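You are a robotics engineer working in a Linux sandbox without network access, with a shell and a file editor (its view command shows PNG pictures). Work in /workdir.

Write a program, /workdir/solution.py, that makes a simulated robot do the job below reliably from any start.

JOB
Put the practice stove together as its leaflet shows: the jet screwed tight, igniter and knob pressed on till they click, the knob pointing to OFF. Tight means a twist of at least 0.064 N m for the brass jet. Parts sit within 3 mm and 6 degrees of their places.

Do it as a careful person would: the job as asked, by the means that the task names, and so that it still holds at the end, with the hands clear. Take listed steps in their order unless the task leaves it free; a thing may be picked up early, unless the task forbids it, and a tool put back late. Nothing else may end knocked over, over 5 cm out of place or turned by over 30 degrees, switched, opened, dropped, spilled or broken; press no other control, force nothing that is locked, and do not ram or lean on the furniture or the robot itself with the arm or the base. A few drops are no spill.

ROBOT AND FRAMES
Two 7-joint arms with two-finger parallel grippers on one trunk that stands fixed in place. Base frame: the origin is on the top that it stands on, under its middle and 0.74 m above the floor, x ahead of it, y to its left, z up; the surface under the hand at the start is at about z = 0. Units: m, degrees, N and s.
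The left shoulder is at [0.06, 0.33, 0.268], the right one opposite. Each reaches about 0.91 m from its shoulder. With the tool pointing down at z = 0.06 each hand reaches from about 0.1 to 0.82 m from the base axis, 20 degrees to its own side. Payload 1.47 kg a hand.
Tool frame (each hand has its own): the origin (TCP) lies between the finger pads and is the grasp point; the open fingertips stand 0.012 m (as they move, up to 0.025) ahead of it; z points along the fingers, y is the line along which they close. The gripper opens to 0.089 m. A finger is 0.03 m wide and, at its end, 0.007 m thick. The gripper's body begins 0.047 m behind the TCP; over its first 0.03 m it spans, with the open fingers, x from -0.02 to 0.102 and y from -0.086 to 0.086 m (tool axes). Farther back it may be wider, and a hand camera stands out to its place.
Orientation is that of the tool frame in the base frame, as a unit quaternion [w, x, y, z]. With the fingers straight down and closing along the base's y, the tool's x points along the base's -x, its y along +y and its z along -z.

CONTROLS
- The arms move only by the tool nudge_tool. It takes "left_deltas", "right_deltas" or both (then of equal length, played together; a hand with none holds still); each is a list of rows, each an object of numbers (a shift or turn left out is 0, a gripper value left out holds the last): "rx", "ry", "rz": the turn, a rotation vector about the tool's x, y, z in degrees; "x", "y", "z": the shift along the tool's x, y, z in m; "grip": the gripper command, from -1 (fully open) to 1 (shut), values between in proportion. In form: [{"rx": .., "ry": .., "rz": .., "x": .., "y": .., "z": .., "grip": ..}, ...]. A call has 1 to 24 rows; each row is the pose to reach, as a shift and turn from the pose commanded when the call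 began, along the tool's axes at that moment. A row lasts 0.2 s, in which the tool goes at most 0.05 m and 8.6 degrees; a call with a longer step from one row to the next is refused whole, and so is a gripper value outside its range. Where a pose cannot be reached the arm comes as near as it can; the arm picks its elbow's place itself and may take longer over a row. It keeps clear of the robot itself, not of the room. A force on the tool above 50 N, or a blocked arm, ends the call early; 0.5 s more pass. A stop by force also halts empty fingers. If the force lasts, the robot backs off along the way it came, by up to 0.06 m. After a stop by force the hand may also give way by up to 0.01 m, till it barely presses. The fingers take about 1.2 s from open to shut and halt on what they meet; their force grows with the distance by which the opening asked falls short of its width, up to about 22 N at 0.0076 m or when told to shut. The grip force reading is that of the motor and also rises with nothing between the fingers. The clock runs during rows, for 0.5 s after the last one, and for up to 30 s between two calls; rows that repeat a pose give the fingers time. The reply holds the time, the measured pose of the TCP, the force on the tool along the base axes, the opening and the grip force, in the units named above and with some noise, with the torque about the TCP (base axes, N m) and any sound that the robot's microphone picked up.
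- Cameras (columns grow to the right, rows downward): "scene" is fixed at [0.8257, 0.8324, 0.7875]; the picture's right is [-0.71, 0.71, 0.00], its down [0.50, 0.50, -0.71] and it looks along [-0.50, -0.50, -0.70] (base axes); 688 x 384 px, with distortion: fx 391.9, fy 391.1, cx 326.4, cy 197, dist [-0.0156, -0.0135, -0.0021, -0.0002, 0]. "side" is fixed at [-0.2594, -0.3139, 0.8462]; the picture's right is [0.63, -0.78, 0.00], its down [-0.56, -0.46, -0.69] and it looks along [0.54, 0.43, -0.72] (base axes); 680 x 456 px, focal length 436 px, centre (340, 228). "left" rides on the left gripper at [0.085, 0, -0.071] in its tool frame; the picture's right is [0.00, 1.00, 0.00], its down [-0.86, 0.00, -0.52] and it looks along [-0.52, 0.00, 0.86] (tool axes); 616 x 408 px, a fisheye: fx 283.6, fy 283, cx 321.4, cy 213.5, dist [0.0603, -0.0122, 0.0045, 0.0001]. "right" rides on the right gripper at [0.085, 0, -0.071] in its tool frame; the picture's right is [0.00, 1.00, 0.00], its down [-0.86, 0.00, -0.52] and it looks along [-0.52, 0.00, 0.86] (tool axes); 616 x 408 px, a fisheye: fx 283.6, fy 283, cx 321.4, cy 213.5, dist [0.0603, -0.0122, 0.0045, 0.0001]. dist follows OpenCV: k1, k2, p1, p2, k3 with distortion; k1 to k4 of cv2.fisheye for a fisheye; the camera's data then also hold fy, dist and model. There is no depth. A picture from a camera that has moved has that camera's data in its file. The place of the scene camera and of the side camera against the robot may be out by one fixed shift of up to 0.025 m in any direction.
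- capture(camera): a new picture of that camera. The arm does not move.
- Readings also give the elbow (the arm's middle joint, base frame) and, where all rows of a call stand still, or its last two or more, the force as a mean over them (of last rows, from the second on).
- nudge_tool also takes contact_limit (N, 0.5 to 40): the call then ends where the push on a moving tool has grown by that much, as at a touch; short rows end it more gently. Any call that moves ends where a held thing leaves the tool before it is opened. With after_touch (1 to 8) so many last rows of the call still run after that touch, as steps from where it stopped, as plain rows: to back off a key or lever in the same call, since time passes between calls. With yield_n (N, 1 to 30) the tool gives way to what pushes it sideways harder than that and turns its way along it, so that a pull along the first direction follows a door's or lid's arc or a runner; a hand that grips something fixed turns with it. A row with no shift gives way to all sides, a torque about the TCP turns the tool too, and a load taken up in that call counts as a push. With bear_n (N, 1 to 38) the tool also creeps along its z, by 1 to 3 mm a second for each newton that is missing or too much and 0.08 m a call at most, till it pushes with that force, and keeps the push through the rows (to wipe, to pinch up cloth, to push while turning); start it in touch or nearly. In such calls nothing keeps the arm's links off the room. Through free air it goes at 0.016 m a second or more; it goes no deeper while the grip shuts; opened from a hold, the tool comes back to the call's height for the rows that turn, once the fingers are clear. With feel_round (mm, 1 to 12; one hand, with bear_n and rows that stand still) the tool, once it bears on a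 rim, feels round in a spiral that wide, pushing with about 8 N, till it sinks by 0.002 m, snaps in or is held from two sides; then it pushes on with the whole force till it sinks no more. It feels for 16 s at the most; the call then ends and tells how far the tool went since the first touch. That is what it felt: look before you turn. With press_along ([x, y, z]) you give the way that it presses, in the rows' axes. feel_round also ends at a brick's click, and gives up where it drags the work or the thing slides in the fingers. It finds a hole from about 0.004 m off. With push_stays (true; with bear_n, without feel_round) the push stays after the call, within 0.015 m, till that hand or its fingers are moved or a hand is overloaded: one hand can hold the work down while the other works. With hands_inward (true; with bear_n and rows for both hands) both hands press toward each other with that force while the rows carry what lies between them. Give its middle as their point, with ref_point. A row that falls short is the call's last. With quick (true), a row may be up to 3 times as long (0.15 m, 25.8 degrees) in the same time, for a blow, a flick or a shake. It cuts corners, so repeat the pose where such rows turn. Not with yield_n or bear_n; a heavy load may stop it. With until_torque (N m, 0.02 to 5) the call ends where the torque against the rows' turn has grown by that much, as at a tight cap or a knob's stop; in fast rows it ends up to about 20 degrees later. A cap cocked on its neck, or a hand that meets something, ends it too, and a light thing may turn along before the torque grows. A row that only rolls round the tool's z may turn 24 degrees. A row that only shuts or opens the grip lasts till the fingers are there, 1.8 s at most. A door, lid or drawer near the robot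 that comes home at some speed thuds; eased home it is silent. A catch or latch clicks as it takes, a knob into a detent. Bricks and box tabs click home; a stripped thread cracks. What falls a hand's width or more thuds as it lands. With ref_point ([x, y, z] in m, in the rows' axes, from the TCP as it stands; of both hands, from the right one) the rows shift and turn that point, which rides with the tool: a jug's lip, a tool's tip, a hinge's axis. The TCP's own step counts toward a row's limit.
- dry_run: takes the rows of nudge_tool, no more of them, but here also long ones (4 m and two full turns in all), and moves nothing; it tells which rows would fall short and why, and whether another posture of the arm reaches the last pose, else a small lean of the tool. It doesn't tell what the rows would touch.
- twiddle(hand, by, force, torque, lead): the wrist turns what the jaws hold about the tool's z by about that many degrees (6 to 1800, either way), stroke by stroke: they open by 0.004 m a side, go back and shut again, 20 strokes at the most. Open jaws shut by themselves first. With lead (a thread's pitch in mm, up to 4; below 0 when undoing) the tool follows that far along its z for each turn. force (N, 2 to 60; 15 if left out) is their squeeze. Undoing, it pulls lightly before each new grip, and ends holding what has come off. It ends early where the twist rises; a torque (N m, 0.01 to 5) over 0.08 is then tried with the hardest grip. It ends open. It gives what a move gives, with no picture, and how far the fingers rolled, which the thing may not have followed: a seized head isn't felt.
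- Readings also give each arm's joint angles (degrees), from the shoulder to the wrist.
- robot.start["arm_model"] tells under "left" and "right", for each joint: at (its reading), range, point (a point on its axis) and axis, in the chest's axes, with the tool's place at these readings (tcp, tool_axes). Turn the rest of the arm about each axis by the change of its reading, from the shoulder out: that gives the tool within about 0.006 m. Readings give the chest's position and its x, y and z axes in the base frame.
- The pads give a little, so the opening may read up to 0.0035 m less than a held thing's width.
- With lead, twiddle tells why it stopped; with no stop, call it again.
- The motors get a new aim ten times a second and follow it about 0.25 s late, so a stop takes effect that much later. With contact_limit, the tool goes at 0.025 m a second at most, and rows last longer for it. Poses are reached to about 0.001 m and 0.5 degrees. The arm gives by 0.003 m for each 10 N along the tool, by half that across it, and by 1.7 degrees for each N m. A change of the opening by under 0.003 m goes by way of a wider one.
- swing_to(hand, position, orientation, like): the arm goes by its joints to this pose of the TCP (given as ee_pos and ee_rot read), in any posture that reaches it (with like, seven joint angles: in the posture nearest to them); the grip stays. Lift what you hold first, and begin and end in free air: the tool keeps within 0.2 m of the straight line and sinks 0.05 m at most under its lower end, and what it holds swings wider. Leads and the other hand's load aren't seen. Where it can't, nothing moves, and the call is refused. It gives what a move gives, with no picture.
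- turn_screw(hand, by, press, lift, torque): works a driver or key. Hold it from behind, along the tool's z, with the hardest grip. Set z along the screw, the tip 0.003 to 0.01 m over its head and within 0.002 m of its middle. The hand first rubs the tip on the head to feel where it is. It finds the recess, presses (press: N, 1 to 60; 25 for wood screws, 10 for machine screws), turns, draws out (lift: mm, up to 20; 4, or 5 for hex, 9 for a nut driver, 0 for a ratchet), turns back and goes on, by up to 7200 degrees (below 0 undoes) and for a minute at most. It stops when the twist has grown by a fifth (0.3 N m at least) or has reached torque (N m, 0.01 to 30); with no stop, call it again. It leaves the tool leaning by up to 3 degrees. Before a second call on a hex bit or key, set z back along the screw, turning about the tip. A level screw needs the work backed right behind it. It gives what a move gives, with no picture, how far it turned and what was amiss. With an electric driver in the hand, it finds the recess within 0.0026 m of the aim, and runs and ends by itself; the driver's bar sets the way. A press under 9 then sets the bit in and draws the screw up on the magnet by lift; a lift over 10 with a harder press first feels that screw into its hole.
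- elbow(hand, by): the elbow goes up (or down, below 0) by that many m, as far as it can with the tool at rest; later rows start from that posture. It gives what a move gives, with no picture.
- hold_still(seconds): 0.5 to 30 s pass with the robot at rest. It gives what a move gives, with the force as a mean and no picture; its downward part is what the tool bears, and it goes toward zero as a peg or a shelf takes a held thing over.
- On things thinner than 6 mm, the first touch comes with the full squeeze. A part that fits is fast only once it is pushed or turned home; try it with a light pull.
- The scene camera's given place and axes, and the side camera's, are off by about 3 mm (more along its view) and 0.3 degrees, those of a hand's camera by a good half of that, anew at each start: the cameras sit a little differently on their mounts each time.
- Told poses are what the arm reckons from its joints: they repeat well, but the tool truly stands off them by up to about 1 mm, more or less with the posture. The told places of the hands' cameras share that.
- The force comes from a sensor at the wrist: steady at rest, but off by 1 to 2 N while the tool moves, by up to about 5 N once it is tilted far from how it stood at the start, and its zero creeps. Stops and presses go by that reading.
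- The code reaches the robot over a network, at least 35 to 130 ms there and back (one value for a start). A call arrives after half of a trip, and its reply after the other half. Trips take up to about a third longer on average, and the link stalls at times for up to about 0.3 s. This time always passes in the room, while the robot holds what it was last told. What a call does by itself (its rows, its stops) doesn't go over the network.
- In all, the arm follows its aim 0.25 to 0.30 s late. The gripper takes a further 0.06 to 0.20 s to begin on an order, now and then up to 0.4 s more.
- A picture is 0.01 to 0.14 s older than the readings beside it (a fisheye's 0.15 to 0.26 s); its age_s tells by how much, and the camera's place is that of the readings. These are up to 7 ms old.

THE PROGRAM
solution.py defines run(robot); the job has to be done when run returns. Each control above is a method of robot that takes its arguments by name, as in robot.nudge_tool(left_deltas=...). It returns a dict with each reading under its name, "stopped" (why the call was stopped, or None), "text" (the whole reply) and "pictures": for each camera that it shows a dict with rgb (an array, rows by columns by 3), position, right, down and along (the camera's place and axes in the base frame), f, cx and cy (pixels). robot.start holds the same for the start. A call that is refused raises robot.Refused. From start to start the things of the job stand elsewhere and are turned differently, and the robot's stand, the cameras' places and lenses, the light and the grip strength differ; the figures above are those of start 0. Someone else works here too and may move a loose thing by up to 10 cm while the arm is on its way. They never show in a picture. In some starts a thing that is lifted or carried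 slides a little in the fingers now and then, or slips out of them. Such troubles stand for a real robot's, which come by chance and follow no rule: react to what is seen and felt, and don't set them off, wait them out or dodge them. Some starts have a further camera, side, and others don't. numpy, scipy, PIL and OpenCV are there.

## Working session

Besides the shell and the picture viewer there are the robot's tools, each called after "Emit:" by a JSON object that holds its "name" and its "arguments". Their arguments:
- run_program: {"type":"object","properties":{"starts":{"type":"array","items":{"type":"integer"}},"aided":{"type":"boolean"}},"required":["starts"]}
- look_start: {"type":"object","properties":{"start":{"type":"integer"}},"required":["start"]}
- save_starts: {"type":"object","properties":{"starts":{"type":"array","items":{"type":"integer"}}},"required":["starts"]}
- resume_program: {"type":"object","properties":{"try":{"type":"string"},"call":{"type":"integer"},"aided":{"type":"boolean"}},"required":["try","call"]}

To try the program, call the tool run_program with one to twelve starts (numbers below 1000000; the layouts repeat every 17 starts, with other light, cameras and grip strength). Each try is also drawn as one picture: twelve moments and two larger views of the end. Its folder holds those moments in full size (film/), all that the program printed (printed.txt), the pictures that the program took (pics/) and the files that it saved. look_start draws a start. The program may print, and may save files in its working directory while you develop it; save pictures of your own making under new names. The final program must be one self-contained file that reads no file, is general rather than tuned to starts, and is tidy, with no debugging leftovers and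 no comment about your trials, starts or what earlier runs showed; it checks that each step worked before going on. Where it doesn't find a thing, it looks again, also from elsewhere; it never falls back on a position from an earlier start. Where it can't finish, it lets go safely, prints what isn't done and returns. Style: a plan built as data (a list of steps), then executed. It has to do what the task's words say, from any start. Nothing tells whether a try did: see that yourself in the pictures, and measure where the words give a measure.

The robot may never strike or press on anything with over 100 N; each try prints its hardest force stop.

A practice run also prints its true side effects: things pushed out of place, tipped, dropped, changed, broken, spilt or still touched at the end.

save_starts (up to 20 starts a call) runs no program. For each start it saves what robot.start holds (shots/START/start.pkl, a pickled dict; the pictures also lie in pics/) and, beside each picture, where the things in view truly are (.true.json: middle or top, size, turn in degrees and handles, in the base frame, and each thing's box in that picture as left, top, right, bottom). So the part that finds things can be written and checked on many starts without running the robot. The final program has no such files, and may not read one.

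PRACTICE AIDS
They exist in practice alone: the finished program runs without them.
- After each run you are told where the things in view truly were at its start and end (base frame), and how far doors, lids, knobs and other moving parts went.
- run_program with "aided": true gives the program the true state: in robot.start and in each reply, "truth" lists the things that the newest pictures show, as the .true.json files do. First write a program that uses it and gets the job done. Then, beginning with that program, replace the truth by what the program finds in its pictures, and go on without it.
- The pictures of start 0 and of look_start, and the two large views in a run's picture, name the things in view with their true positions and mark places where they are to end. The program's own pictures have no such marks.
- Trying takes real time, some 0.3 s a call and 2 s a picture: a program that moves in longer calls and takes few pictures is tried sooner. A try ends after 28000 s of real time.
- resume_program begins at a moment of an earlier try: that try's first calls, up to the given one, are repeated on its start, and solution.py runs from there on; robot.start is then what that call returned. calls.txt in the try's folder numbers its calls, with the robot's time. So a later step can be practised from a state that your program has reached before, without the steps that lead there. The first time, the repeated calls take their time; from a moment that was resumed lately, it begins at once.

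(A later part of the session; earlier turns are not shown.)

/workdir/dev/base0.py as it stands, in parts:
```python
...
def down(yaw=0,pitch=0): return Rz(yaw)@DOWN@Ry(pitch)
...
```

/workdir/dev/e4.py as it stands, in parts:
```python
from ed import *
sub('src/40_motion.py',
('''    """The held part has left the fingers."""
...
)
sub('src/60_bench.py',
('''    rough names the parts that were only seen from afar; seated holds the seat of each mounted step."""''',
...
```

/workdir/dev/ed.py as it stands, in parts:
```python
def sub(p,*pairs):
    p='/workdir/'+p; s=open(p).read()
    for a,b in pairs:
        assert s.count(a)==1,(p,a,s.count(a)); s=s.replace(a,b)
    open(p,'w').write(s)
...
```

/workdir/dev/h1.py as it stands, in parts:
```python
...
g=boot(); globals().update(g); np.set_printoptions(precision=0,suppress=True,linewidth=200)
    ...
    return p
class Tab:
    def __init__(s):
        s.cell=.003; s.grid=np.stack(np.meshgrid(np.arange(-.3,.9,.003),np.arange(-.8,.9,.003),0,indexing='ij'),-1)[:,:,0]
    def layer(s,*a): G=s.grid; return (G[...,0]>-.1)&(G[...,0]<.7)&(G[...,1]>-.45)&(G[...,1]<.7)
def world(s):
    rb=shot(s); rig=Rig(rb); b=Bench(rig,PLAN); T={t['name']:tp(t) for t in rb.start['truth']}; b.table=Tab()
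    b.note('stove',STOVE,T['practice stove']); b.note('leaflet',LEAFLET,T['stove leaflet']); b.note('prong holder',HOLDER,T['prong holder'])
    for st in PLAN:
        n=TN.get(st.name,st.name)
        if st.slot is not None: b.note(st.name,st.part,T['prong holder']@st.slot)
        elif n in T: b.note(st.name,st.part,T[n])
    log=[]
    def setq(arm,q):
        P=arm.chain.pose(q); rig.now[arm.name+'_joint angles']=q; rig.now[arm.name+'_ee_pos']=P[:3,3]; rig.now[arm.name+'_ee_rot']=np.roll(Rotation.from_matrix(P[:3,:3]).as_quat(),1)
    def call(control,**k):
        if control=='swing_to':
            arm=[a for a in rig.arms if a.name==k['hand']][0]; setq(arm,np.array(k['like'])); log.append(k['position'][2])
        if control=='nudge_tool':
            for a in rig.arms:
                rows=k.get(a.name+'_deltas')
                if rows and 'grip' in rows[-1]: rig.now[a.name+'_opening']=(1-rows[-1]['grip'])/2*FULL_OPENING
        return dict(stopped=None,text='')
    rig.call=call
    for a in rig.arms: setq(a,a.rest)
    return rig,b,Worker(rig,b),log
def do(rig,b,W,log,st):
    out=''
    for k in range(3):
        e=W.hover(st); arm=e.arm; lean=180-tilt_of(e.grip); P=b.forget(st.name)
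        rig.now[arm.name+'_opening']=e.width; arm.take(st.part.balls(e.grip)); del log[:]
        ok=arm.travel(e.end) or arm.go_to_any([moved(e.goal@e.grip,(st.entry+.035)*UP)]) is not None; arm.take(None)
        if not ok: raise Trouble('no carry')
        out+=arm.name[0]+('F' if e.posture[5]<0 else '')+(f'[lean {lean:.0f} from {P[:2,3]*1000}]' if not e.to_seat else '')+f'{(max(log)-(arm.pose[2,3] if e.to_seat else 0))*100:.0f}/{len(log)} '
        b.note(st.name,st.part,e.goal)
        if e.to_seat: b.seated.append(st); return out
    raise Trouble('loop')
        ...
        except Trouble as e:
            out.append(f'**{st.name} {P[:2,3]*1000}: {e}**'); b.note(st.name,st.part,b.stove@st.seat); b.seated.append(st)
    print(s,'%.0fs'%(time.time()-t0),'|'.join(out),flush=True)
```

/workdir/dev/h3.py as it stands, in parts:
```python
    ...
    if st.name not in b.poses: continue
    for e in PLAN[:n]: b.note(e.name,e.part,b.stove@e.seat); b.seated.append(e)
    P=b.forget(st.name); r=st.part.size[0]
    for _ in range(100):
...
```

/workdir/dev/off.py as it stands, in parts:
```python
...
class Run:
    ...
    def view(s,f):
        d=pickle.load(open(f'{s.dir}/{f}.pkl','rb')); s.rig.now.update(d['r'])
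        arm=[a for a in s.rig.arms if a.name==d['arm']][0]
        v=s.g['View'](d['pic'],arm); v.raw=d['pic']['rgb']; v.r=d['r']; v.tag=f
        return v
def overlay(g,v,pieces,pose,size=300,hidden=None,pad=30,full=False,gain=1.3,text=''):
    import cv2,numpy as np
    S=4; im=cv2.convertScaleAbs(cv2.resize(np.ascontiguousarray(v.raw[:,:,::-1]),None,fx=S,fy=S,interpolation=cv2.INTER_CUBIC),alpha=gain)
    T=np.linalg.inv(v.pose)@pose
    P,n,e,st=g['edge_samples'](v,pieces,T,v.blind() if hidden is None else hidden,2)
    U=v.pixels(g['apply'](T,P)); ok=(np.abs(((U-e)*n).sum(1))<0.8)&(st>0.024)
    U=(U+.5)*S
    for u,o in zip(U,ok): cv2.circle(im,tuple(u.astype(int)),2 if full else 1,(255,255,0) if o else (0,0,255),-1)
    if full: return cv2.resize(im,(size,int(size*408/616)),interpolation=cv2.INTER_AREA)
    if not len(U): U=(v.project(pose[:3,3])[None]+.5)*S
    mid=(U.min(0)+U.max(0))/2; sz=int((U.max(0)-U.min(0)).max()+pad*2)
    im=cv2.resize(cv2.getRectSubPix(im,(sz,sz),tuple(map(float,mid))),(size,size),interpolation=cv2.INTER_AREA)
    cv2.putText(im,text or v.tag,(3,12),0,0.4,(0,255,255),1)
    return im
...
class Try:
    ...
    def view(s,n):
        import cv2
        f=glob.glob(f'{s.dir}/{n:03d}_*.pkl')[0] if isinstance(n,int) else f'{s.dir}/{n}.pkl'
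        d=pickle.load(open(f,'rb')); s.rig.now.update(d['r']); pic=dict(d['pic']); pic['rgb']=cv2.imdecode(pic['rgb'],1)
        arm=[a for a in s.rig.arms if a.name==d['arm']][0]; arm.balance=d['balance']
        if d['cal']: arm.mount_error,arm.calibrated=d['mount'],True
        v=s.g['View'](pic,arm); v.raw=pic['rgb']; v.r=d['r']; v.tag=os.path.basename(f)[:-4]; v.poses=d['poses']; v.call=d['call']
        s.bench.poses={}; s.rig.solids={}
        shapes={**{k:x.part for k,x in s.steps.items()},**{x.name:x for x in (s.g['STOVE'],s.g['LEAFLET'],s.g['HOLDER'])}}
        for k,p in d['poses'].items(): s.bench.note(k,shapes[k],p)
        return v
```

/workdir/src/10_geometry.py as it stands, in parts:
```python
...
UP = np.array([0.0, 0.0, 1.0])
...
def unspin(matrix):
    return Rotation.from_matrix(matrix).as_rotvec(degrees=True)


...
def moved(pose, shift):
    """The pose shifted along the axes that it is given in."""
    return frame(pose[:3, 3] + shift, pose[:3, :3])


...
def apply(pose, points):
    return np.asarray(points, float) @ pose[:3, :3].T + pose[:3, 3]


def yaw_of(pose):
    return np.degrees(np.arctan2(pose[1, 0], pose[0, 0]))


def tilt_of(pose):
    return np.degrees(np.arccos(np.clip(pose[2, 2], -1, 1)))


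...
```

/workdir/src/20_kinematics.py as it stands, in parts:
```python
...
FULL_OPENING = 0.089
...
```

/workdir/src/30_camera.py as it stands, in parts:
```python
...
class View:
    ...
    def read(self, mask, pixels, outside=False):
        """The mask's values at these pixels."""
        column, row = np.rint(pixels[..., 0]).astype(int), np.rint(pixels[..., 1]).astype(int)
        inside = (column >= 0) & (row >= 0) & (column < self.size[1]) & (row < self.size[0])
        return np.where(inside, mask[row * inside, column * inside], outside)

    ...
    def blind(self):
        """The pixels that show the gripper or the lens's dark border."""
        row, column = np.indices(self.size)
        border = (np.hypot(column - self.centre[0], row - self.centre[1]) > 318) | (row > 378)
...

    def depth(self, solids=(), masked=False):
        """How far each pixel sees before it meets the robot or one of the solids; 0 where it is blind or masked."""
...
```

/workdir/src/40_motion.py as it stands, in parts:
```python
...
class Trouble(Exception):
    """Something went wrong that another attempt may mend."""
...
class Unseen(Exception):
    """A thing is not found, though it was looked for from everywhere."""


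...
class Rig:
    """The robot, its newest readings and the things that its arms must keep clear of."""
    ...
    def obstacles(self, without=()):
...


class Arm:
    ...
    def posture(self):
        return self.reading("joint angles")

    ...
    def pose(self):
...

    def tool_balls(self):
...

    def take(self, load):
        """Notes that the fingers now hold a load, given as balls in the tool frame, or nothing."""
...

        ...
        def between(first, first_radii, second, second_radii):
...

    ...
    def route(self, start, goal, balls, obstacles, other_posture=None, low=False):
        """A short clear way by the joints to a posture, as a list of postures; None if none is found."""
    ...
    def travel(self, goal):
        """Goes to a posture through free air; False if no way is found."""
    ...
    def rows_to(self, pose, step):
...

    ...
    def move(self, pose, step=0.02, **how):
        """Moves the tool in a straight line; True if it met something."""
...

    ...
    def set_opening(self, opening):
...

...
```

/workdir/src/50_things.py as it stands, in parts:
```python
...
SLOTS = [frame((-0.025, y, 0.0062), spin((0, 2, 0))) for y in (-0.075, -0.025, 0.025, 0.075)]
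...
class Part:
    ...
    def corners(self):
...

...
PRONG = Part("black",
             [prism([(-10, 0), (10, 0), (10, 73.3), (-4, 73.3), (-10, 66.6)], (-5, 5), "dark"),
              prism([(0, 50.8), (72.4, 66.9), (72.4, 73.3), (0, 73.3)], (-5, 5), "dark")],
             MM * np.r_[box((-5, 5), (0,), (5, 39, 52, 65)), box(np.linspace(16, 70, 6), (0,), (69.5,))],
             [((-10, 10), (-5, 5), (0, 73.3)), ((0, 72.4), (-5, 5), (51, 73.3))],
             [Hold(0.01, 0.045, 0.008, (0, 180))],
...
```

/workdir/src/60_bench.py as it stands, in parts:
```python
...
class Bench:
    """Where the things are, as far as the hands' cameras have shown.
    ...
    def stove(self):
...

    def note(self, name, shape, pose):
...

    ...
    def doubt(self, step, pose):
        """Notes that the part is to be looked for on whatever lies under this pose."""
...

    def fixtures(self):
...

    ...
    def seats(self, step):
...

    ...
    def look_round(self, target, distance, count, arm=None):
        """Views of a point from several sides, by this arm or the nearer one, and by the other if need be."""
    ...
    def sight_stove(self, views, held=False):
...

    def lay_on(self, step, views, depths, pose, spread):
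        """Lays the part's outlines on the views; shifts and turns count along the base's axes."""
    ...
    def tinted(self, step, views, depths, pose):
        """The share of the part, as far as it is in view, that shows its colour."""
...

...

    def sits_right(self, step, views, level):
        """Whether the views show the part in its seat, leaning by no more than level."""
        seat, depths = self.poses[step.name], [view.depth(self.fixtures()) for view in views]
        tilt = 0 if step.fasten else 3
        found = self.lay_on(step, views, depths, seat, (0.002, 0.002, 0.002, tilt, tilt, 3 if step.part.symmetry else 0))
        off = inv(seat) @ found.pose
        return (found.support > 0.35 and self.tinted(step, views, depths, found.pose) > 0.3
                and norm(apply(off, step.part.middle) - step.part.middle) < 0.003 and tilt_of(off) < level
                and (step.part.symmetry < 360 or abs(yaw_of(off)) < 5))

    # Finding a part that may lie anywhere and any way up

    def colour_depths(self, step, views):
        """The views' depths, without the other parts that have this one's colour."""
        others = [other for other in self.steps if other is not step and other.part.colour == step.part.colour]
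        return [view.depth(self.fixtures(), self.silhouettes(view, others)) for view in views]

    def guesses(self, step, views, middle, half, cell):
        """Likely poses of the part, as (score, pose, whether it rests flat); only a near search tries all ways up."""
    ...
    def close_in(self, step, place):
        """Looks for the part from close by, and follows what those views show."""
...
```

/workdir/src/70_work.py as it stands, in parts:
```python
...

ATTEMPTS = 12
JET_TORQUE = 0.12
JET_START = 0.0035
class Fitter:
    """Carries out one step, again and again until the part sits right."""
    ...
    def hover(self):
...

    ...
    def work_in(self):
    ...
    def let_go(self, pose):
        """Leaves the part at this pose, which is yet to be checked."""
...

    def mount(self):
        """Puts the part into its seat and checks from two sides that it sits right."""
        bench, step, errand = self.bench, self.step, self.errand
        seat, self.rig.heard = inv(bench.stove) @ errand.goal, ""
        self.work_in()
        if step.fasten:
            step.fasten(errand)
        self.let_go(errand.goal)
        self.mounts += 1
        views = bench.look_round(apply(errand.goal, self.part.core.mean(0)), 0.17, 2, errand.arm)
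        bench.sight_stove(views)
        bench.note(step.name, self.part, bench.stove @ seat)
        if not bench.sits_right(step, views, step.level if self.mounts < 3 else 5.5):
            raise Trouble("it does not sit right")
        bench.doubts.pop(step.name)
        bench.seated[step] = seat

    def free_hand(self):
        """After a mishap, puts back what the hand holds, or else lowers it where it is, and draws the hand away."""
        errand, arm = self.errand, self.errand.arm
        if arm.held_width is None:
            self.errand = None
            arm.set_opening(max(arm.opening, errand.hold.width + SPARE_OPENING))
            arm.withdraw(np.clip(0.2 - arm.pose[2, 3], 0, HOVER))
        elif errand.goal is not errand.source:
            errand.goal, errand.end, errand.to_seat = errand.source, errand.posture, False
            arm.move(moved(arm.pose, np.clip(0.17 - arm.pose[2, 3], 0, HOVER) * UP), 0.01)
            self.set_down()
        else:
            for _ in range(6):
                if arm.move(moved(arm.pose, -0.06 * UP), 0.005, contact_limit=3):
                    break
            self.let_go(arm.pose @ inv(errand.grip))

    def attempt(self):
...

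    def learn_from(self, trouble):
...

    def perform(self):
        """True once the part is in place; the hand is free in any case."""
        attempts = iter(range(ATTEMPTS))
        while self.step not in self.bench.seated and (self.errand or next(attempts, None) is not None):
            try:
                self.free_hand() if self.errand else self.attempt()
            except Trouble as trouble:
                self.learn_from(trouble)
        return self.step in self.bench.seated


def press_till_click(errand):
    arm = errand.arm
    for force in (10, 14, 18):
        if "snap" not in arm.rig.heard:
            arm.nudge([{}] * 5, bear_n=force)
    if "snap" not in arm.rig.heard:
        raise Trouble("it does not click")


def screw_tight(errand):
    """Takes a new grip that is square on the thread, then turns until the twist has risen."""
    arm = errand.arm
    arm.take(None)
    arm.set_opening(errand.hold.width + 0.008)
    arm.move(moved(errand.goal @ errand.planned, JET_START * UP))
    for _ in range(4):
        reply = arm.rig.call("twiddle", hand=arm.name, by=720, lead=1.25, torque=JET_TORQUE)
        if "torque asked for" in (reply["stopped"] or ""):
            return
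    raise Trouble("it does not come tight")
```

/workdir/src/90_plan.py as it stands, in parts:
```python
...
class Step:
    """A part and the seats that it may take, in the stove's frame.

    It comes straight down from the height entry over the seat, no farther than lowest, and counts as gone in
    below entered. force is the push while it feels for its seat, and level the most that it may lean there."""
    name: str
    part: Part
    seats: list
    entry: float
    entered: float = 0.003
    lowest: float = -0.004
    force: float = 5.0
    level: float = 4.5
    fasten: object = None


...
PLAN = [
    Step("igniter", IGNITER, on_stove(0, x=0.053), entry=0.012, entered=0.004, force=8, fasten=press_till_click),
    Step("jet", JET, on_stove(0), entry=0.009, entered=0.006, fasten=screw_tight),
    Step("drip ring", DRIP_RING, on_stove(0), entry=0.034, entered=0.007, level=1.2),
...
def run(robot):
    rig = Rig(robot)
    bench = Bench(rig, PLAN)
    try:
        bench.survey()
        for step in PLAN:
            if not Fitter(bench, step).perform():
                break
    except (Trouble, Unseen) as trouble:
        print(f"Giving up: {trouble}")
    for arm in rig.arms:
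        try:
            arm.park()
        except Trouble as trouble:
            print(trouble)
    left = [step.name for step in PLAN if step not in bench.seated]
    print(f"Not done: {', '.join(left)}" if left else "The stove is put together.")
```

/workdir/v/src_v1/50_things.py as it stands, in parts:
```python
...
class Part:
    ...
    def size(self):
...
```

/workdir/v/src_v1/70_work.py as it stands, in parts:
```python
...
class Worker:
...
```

```bash
cd /workdir/dev; cat > e5.py <<'E'
from ed import *
between('src/70_work.py','    def mount(self):','    def free_hand(self):','''    def mount(self):
        bench, step, errand = self.bench, self.step, self.errand
        seat, self.rig.heard = inv(bench.stove) @ errand.goal, ""
        self.work_in()
        bench.doubt(step, errand.goal)
        if step.fasten:
            step.fasten(errand)
        self.let_go(errand.goal)
        self.mounts += 1
        if step.level and not any(bench.sits_right(step, seat, errand.arm, sides, step.level if self.mounts < 3 else 5.5)
                                  for sides in (2, 3)):
            raise (Hopeless if step.fasten else Trouble)(f"the {step.name} does not sit right")
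        bench.doubts.pop(step.name)
        bench.seated[step] = seat

''')
between('src/70_work.py','    def perform(self):','def press_till_click','''    def perform(self):
        for tries_left in range(ROUNDS, -3, -1):
            try:
                if self.errand:
                    self.free_hand()
                elif tries_left > 0:
                    self.attempt()
            except Trouble as trouble:
                self.learn_from(trouble)
            if self.step in self.bench.seated:
                return
        raise Hopeless(f"the {self.step.name} could not be put in place")


''')
between('src/70_work.py','def screw_tight',None,'''def screw_tight(errand):
    """Takes a new grip that is square on the thread, then turns until the twist rises with the jet right down."""
    arm, seated = errand.arm, errand.goal @ errand.planned
    arm.take(None)
    arm.set_opening(errand.hold.width + 0.008)
    arm.move(moved(seated, JET_START * UP))
    for _ in range(4):
        reply = arm.rig.call("twiddle", hand=arm.name, by=720, lead=JET_LEAD, torque=JET_TORQUE)
        if "torque asked for" in (reply["stopped"] or ""):
            if arm.pose[2, 3] < seated[2, 3] + 0.002:
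                return
            arm.rig.call("twiddle", hand=arm.name, by=-270, lead=-JET_LEAD)
    raise Trouble("it does not come tight")


''')
sub('src/70_work.py',('ATTEMPTS = 12\n','ROUNDS = 24\nJET_LEAD = 1.25\n'))
between('src/60_bench.py','    def sits_right(','    # Finding a part that','''    def sits_right(self, step, seat, arm, sides, level):
        """Whether views from several sides show the part in its seat, leaning by no more than level."""
        part = step.part
        views = self.look_round(apply(self.stove @ seat, part.core.mean(0)), 0.17, sides, arm)
        self.sight_stove(views)
        depths = [view.depth(self.fixtures()) for view in views]
        found = self.lay_on(step, views, depths, self.stove @ seat, (0.002, 0.002, 0.002, 3, 3, 3 if part.symmetry else 0))
        off = inv(self.stove @ seat) @ found.pose
        return (found.support > 0.35 and self.tinted(step, views, depths, found.pose) > 0.3
                and norm(apply(off, part.middle) - part.middle) < 0.003 and tilt_of(off) < level
                and (not part.symmetry or abs(yaw_of(off)) < 5))

''')
import re
for f in ('40_motion','60_bench','90_plan'):
    p=f'/workdir/src/{f}.py'; s=open(p).read(); open(p,'w').write(s.replace('Unseen','Hopeless'))
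sub('src/40_motion.py',('"""A thing is not found, though it was looked for from everywhere."""','"""The job cannot be finished."""'))
sub('src/90_plan.py',
('''            if not Fitter(bench, step).perform():
                break
''','''            Fitter(bench, step).perform()
'''),
('''force is the push while it feels for its seat, and level the most that it may lean there."""''','''force is the push while it feels for its seat. It is then looked at, and may lean by level; with
    no level, it is the fastening that proves its fit."""'''),
('''entry=0.012, entered=0.004, force=8, fasten=press_till_click),''','''entry=0.012, entered=0.004, force=8, level=None,
         fasten=press_till_click),'''),
('entered=0.006, fasten=screw_tight','entered=0.006, level=None, fasten=screw_tight'))
E
python3 e5.py
cat > x_debug.py <<'E'


# ---- debugging hooks (development only)
import pickle, time, traceback, builtins, sys, resource
np.set_printoptions(precision=1, suppress=True, linewidth=200)
LOG = open('log.txt', 'a')
STATE = dict(n=0, calls=0, rig=None, tag='survey', t0=time.time(), fits=[])
def log(*a):
    builtins.print(f"[{STATE['calls']} {STATE['rig'].now['clock']:.0f}s]" if STATE['rig'] else '', *a, file=LOG, flush=True)
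def print(*a):
    log('PRINT', *a)
    if not globals().get('QUIET') or str(a[0]).startswith(('Not done', 'The stove', 'Giving')): builtins.print(*a)
_call = Rig.call
def call(self, control, **kw):
    STATE['rig'] = self
    try: r = _call(self, control, **kw)
    except Refusal as e:
        log('REFUSED', control, str(e)[:200], np.array(kw.get('like', 0)).round(0)); raise
    STATE['calls'] += 1
    extra = [l[:110] for l in r['text'].split('\n') if l.startswith(('heard', 'fingers rolled', 'the right tool went', 'the left tool went')) or 'short' in l]
    if r.get('stopped') or extra: log('   ', control, {k: v for k, v in kw.items() if k in ('contact_limit', 'bear_n', 'feel_round')}, (r.get('stopped') or '')[:90], extra)
    if control == 'capture': STATE['pic'] = r['pictures'][kw['camera']]
    return r
Rig.call = call
_look = Arm.look
def look(self):
    v = _look(self); STATE['n'] += 1; f = sys._getframe(1)
    if f.f_code.co_name == 'look_round': f = f.f_back
    v.tag = f"{STATE['n']:03d}_{STATE['tag']}_{f.f_code.co_name}".replace(' ', '-')
    pic = dict(STATE['pic']); pic['rgb'] = cv2.imencode('.png', np.ascontiguousarray(pic['rgb']))[1]; b = STATE['bench']
    pickle.dump(dict(pic=pic, r={k: x for k, x in self.rig.now.items() if k != 'pictures'}, arm=self.name, mount=self.mount_error, cal=self.calibrated, balance=self.balance,
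                     poses=dict(b.poses), call=STATE['calls'], seated={s.name: p for s, p in b.seated.items()}, table=(b.table_edges, b.bare_spots, b.bare_room),
                     mounts={a.name: (a.mount_error, a.balance) for a in self.rig.arms}), open(v.tag + '.pkl', 'wb'))
    return v
Arm.look = look
TN = {'igniter': 'spark igniter', 'jet': 'brass jet', 'flame ring': 'brass flame ring', 'crown': 'brass crown', 'knob': 'stove knob'}
def trues(step):
    n = TN.get(step.name, step.name.rstrip(' 1234'))
    return [t for t in STATE['rig'].now.get('truth') or [] if t['name'] == n]
def versus(step, pose):
    c = trues(step); at = apply(pose, step.part.middle)
    if not c: return '| no truth, at %s tilt %.0f' % (at * 1000, tilt_of(pose))
    t = min(c, key=lambda t: norm(np.array(t['centre']) - at))
    return f"| truth-est {(np.array(t['centre']) - at) * 1000} tilt {t['tilt']} vs {tilt_of(pose):.1f}"
_fit = fit
def fit(views, *a, **k):
    f = _fit(views, *a, **k); STATE['fits'].append(f); return f
def wrap_method(cls, name, after):
    old = getattr(cls, name)
    def new(self, *a, **k):
        STATE['fits'] = []; t = time.process_time()
        r = old(self, *a, **k)
        after(self, r, *a, **k)
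        if time.process_time() - t > 12 and name in ('plan', 'route', 'guesses', 'recognise'): log('slow', name, '%.0f' % (time.process_time() - t))
        return r
    setattr(cls, name, new)
def sups():
    F = STATE['fits']
    return 'none' if not F else f'{F[0].support:.2f}/{F[0].count}' + (f' max {max(f.support for f in F):.2f}' if len(F) > 1 else '')
wrap_method(Bench, 'refine', lambda s, r, step, view: log(' refine', view.tag, r, sups(), versus(step, s.poses[step.name])))
wrap_method(Bench, 'find_fixture', lambda s, r, f, v: log('fixture', f.name, r, sups(), s.poses.get(f.name, np.eye(4))[:2, 3] * 1000))
wrap_method(Bench, 'calibrate', lambda s, r, arm: log('calibrated', arm.name, arm.mount_error[:3, 3] * 1000, s.stove[:2, 3] * 1000, '%.2f' % yaw_of(s.stove)))
wrap_method(Bench, 'survey', lambda s, r: log('survey misses', [x.name for x in s.steps if x.name not in s.poses]))
wrap_method(Bench, 'sight_stove', lambda s, r, *a: log(' stove', sups(), s.stove[:2, 3] * 1000, '%.2f' % yaw_of(s.stove)))
wrap_method(Bench, 'guesses', lambda s, r, step, views, middle, half, cell: log('  guesses', views[0].tag[:3], '%.2f' % half[0], [f"{g[0]:.2f}{'f' if g[2] else 't'}" for g in r[:5]], versus(step, r[0][1]) if r else ''))
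wrap_method(Bench, 'recognise', lambda s, r, step, views, place: log(' RECOGNISE', views[0].tag, len(views), place * 1000, r, sups(), versus(step, s.poses[step.name]) if r else [(t['centre'], t['tilt']) for t in trues(step)]))
def sits(s, r, step, seat, *a):
    f = STATE['fits'][-1]; off = inv(s.stove @ seat) @ f.pose
    log(' SITS', r, f'{f.support:.2f}/{f.count}', (apply(off, step.part.middle) - step.part.middle) * 1000, 'tilt %.1f yaw %.1f' % (tilt_of(off), yaw_of(off)), versus(step, s.stove @ seat))
wrap_method(Bench, 'sits_right', sits)
wrap_method(Planner, 'plan', lambda s, r: log(' plan', r.arm.name, 'seat' if r.to_seat else f'spot {r.goal[:3, 3] * 1000}', 'from', r.source[:3, 3] * 1000, 'q', r.posture.round(0), r.end.round(0), 'lean %.0f' % (180 - tilt_of(r.planned))))
wrap_method(Arm, 'route', lambda s, r, a, goal, *x, **k: r is None and log('   no route', s.name, a.round(0), goal.round(0)))
_mg = Fitter.measure_grip
def measure_grip(self, view):
    e = self.errand; STATE['fits'] = []; g0 = e.grip; _mg(self, view); d = inv(e.grip) @ g0
    log(' grip', view.tag, sups(), 'open %.1f' % (e.arm.opening * 1000), 'moved', apply(inv(e.grip), self.part.middle) * 1000 - apply(inv(g0), self.part.middle) * 1000, unspin(d[:3, :3]), versus(self.step, view.tool @ inv(e.grip)))
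Fitter.measure_grip = measure_grip
wrap_method(Fitter, 'insert', lambda s, r: log(' insert', r, (inv(s.errand.goal) @ s.errand.arm.pose @ inv(s.errand.grip))[:3, 3] * 1000))
_perform = Fitter.perform
def perform(self):
    step = self.step
    STATE['tag'] = step.name; STATE['fitter'] = self; log('=====', step.name, 'real %.0f' % (time.time() - STATE['t0']))
    if not globals().get('GO_ON'): return _perform(self)
    try: _perform(self)
    except Hopeless as e:
        print('SKIPPED', step.name, e)
        if any(a.held_width is not None for a in self.rig.arms): raise
Fitter.perform = perform
_check = Arm.check
def check(self, reply):
    try: return _check(self, reply)
    except Dropped:
        log('  DROP at', self.pose[:3, 3] * 1000, 'open %.1f' % (self.opening * 1000), (reply['stopped'] or '')[:60]); raise
Arm.check = check
_init = Bench.__init__
def init(self, *a):
    _init(self, *a); STATE['bench'] = self
Bench.__init__ = init
_run = run
def run(robot):
    pickle.dump({k: v for k, v in dict(robot.start).items() if k != 'pictures'}, open('start.pkl', 'wb'))
    try: _run(robot)
    except Exception:
        log(traceback.format_exc()); builtins.print('CRASH', traceback.format_exc()[-600:])
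    log('end, real %.0f cpu %.0f MB %.0f' % (time.time() - STATE['t0'], time.process_time(), resource.getrusage(resource.RUSAGE_SELF).ru_maxrss / 1000))
E
cat > x_drop.py <<'E'


# ---- development only: lets parts fall on purpose, to practise the recovery
QUIET = GO_ON = True
ROUNDS = 12
DROPS = dict(rng=None, done=set(), left=None)
ODDS = {'igniter': .9, 'jet': .8, 'knob': .7, 'drip ring': .35, 'burner cup': .35, 'flame ring': .35, 'flame ring cover': .35, 'crown': .5, 'crown cap': .5}
_bring = Fitter.bring
def bring(self):
    if DROPS['rng'] is None: DROPS['rng'] = np.random.default_rng(int(abs(self.bench.stove[0, 3]) * 1e7))
    rng, e = DROPS['rng'], self.errand; arm = e.arm
    if self.step.name not in DROPS['done']:
        DROPS['done'].add(self.step.name)
        if rng.uniform() < ODDS.get(self.step.name, .55):
            way = [arm.posture] + (arm.route(arm.posture, e.end, arm.tool_balls(), self.rig.obstacles(), low=True) or [])
            lengths = np.r_[0, np.cumsum([np.abs(b - a)[:6].max() + 1e-3 for a, b in zip(way, way[1:])])]
            at = lambda s: np.array([np.interp(s, lengths, np.array(way)[:, j]) for j in range(7)])
            s = rng.uniform() ** 1.3 * lengths[-1]
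            arm.travel(at(max(s - 7, 0)))
            rows = arm.rows_to(arm.chain.pose(at(min(s + 7, lengths[-1]))), rng.uniform(.012, .03))
            rows += [dict(rows[-1]) for _ in range(3)]
            for row in rows[max(len(rows) // 2 - 2, 0):]: row['grip'] = float(1 - 2 * (arm.opening + .012) / FULL_OPENING)
            self.rig.call('nudge_tool', **{arm.name + '_deltas': rows})
            log('  INJECTED drop, share %.2f' % (s / lengths[-1]))
            arm.check(dict(stopped='left the tool'))
    _bring(self)
Fitter.bring = bring
_search = Bench.search
def search(self, step, near):
    if near is not None and self.close_in(step, near): return
    raise Hopeless('not seen nearby')
Bench.search = search
E
cat > e6.py <<'E'
from ed import *
sub('dev/off.py',("""        for k,p in d['poses'].items(): s.bench.note(k,shapes[k],p)
""","""        s.bench.seated={}
        for k,p in d['poses'].items(): s.bench.note(k,shapes[k],p)
        s.bench.seated={s.steps[k]:p for k,p in d.get('seated',{}).items()}
        if 'table' in d: s.bench.table_edges,s.bench.bare_spots,s.bench.bare_room=d['table']
"""),
("def overlay(g,v,pieces,pose,size=300,hidden=None,","def overlay(g,v,pieces,pose,size=300,depth=None,"),
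("v.blind() if hidden is None else hidden","v.depth() if depth is None else depth"))
between('dev/h1.py','class Tab:','def world','')
sub('dev/h1.py',("b.table=Tab()","G=np.stack(np.meshgrid(np.arange(-.1,.7,.03),np.arange(-.45,.7,.03),0),-1).reshape(-1,3); b.bare_spots=G; b.bare_room=np.minimum(np.minimum(G[:,0]+.1,.7-G[:,0]),np.minimum(G[:,1]+.45,.7-G[:,1]))"),
("if st.slot is not None: b.note(st.name,st.part,T['prong holder']@st.slot)","if st.part is PRONG: b.note(st.name,st.part,T['prong holder']@SLOTS[int(st.name[-1])-1])"),
("return rig,b,Worker(rig,b),log","return rig,b,None,log"),
("    out=''\n","    out=''; W=Fitter(b,st)\n"),
("e=W.hover(st); arm=e.arm;","e=W.hover(); e.grip=e.planned; arm=e.arm;"),("=e.width;","=e.hold.width;"),
("b.seated.append(st); return out","b.seated[st]=inv(b.stove)@e.goal; return out"),
("b.note(st.name,st.part,b.stove@st.seat); b.seated.append(st)","P=b.seats(st)[0]; b.note(st.name,st.part,P); b.seated[st]=inv(b.stove)@P"),
("if not e.to_seat else '')","if not e.to_seat or lean>1 else '')"))
sub('dev/h3.py',("b.note(e.name,e.part,b.stove@e.seat); b.seated.append(e)","P=b.seats(e)[0]; b.note(e.name,e.part,P); b.seated[e]=inv(b.stove)@P"),("r=st.part.size[0]","r=st.part.corners[:,0].max()"))
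E
python3 e6.py; export OMP_NUM_THREADS=1; (python3 h1.py 0 1 2 3 4 5 6 7 8 > ../v/h1a.txt 2>&1 & python3 h1.py 9 10 11 12 13 14 15 16 > ../v/h1b.txt 2>&1; wait); cat ../v/h1a.txt ../v/h1b.txt | cut -c1-330
```

```text
0 24s l5/6 |lF[lean 0 from [165. 201.]]22/12 l0/5 |l20/9 |l[lean 15 from [240. 419.]]12/1 l0/4 |l0/6 |l0/6 |l0/4 |l1/7 |l6/7 |r6/9 |l1/4 |l5/4 |lF[lean 0 from [115. 215.]]14/7 r0/4 
1 49s r5/5 |l[lean 30 from [ -4. 238.]]16/12 r1/6 |l0/7 |lF[lean 0 from [207. 353.]]23/8 l1/8 |l0/11 |rF5/6 |rF[lean 0 from [  23. -204.]]15/14 r1/7 |r[lean 30 from [ 135. -405.]]11/6 r5/6 |r1/6 |r0/6 |l8/8 |**pan prong 4 [ 389. -196.]: neither hand can get at it as it seems to lie**|l0/3 
2 24s l[lean 30 from [138. 399.]]10/3 l5/7 |lF[lean 15 from [130. 237.]]9/9 l5/9 |l12/9 |r1/5 |l0/6 |r0/5 |r0/8 |r1/7 |r0/6 |r0/4 |r5/6 |l3/6 |r[lean 30 from [  90. -231.]]10/3 l0/3 
3 17s l5/3 |l[lean 0 from [481. 124.]]14/2 l5/5 |l0/4 |r0/6 |l0/8 |r0/5 |r0/3 |r0/6 |r0/6 |r0/4 |r5/6 |l1/5 |rF[lean 0 from [ 193. -307.]]10/7 l0/7 
4 20s lF[lean 15 from [164. 271.]]9/5 l5/4 |l[lean 30 from [139. 414.]]10/3 l5/7 |l0/6 |l0/4 |l0/8 |l1/4 |rF9/8 |r0/2 |r0/6 |r0/4 |r5/6 |l5/8 |l0/3 
5 21s lF2/9 |r[lean 8 from [ 96. 143.]]21/4 r5/4 |l0/6 |r5/6 |l0/8 |l1/4 |r0/3 |r1/7 |r0/6 |r0/4 |r5/6 |l1/5 |l[lean 8 from [124.  12.]]9/3 l0/4 
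6 23s l5/3 |l[lean 0 from [471. 143.]]14/3 l5/4 |l0/6 |r1/5 |l0/7 |r1/5 |l[lean 8 from [  97. -149.]]15/6 l1/4 |l[lean 15 from [ 187. -220.]]9/3 l1/7 |r0/6 |r0/4 |r5/6 |l1/5 |l0/2 
7 20s lF7/6 |r5/4 |l0/6 |l0/4 |l0/8 |l[lean 15 from [   9. -188.]]31/9 l0/4 |r0/6 |l0/4 |r0/6 |r0/5 |r5/8 |r0/3 |l0/6 
8 12s r0/3 |**jet [120. -15.]: neither hand can get at it as it seems to lie**|l12/5 |r1/5 |l0/8 |r1/5 |r0/6 |rF8/6 |r5/5 |r0/6 |r5/8 |l3/7 |rF1/8 
9 11s r0/4 |lF7/11 |l5/5 |r0/6 |l0/4 |l0/4 |r1/4 |l0/6 |r0/6 |r0/4 |r5/6 |l2/6 |l0/3 
10 14s r5/5 |l5/4 |l0/6 |r5/6 |l0/7 |r0/6 |r5/7 |r0/5 |r1/6 |r0/5 |r5/8 |r0/5 |l0/4 
11 16s l5/3 |r2/6 |l7/7 |lF[lean 0 from [ 69. 506.]]22/6 l1/5 |l0/4 |l2/5 |r2/6 |l0/4 |r0/5 |r5/7 |r0/4 |l3/6 |r[lean 15 from [109.  39.]]9/2 l0/3 
12 11s r0/4 |r5/4 |l1/7 |r0/4 |l0/6 |r0/4 |l0/3 |rF6/6 |r0/5 |r1/6 |r5/8 |r0/4 |r1/4 
13 20s l[lean 30 from [148. 392.]]10/3 l5/8 |l[lean 15 from [233. 410.]]11/3 l5/6 |l5/5 |l0/4 |l0/6 |r1/5 |l0/4 |l1/7 |r0/6 |r0/4 |r5/6 |l0/6 |rF1/11 
14 12s l1/4 |l5/4 |l1/7 |r0/4 |lF6/6 |r0/4 |l2/5 |rF0/6 |r1/6 |r0/4 |r5/8 |r0/3 |l5/6 
15 13s l5/5 |l5/4 |l0/6 |r1/5 |l0/7 |l2/5 |rF1/9 |l1/7 |r0/6 |r5/7 |r0/4 |l0/7 |l0/2 
16 28s lF[lean 38 from [105.  14.]]21/6 l5/3 |l5/3 |l0/4 |r1/3 |l2/4 |r0/6 |l5/5 |l[lean 8 from [  79. -140.]]21/9 l0/4 |r0/6 |r0/4 |r5/8 |r0/3 |l0/3 
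```

```bash
cd /workdir; ls; ls src dev runs | head -120; wc -l src/*.py; cat dev/build.sh
```

```text
dev
pics
runs
shots
solution.py
src
start0
v
dev:
base0.py
build.sh
c1.py
cam.py
camL.pkl
dims.py
e1.py
e2.py
e3.py
e4.py
e5.py
e6.py
ed.py
f1.py
f2.py
f3.py
g1.py
g2.py
g3.py
g4.py
h1.py
h2.py
h3.py
h4.py
k1.py
k2.py
kin0.py
m1.py
meas.py
off.py
p1.py
p2.py
p3.py
p4.py
p5.py
s1.py
s2.py
s3.py
sheet.py
show_parts.py
t1.py
t2.py
t3.py
t4.py
t5.py
x_asm.py
x_common.py
x_debug.py
x_drop.py
x_on.py
x_parts.py
x_rings.py
x_survey.py
x_t.py

runs:
002_start4
003_start4
004_start4
005_start4
006_start1
007_start10
008_start10
009_start10
010_start17
010_start18
010_start19
010_start20
010_start21
010_start22
010_start23
010_start24
010_start25
010_start27
010_start28
010_start31
011_start13
011_start16
011_start9
012_start16
012_start5
012_start6
012_start9
013_start9
014_start9
015_start15
015_start16
015_start5
015_start9
016_start4
016_start9
017_start4
018_start34
018_start35
018_start36
018_start37
018_start38
018_start39
018_start40
018_start41
018_start42
018_start43
018_start44
018_start45

src:
00_head.py
10_geometry.py
20_kinematics.py
30_camera.py
35_search.py
40_motion.py
50_things.py
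60_bench.py
70_work.py
90_plan.py
   11 src/00_head.py
   75 src/10_geometry.py
  151 src/20_kinematics.py
  266 src/30_camera.py
   74 src/35_search.py
  322 src/40_motion.py
  238 src/50_things.py
  310 src/60_bench.py
  337 src/70_work.py
   55 src/90_plan.py
 1839 total
#!/bin/bash
# usage: build.sh extra files...
cd /workdir; cat src/[0-9]*.py "$@" > solution.py; python3 -c "import ast;ast.parse(open('/workdir/solution.py').read())"
```

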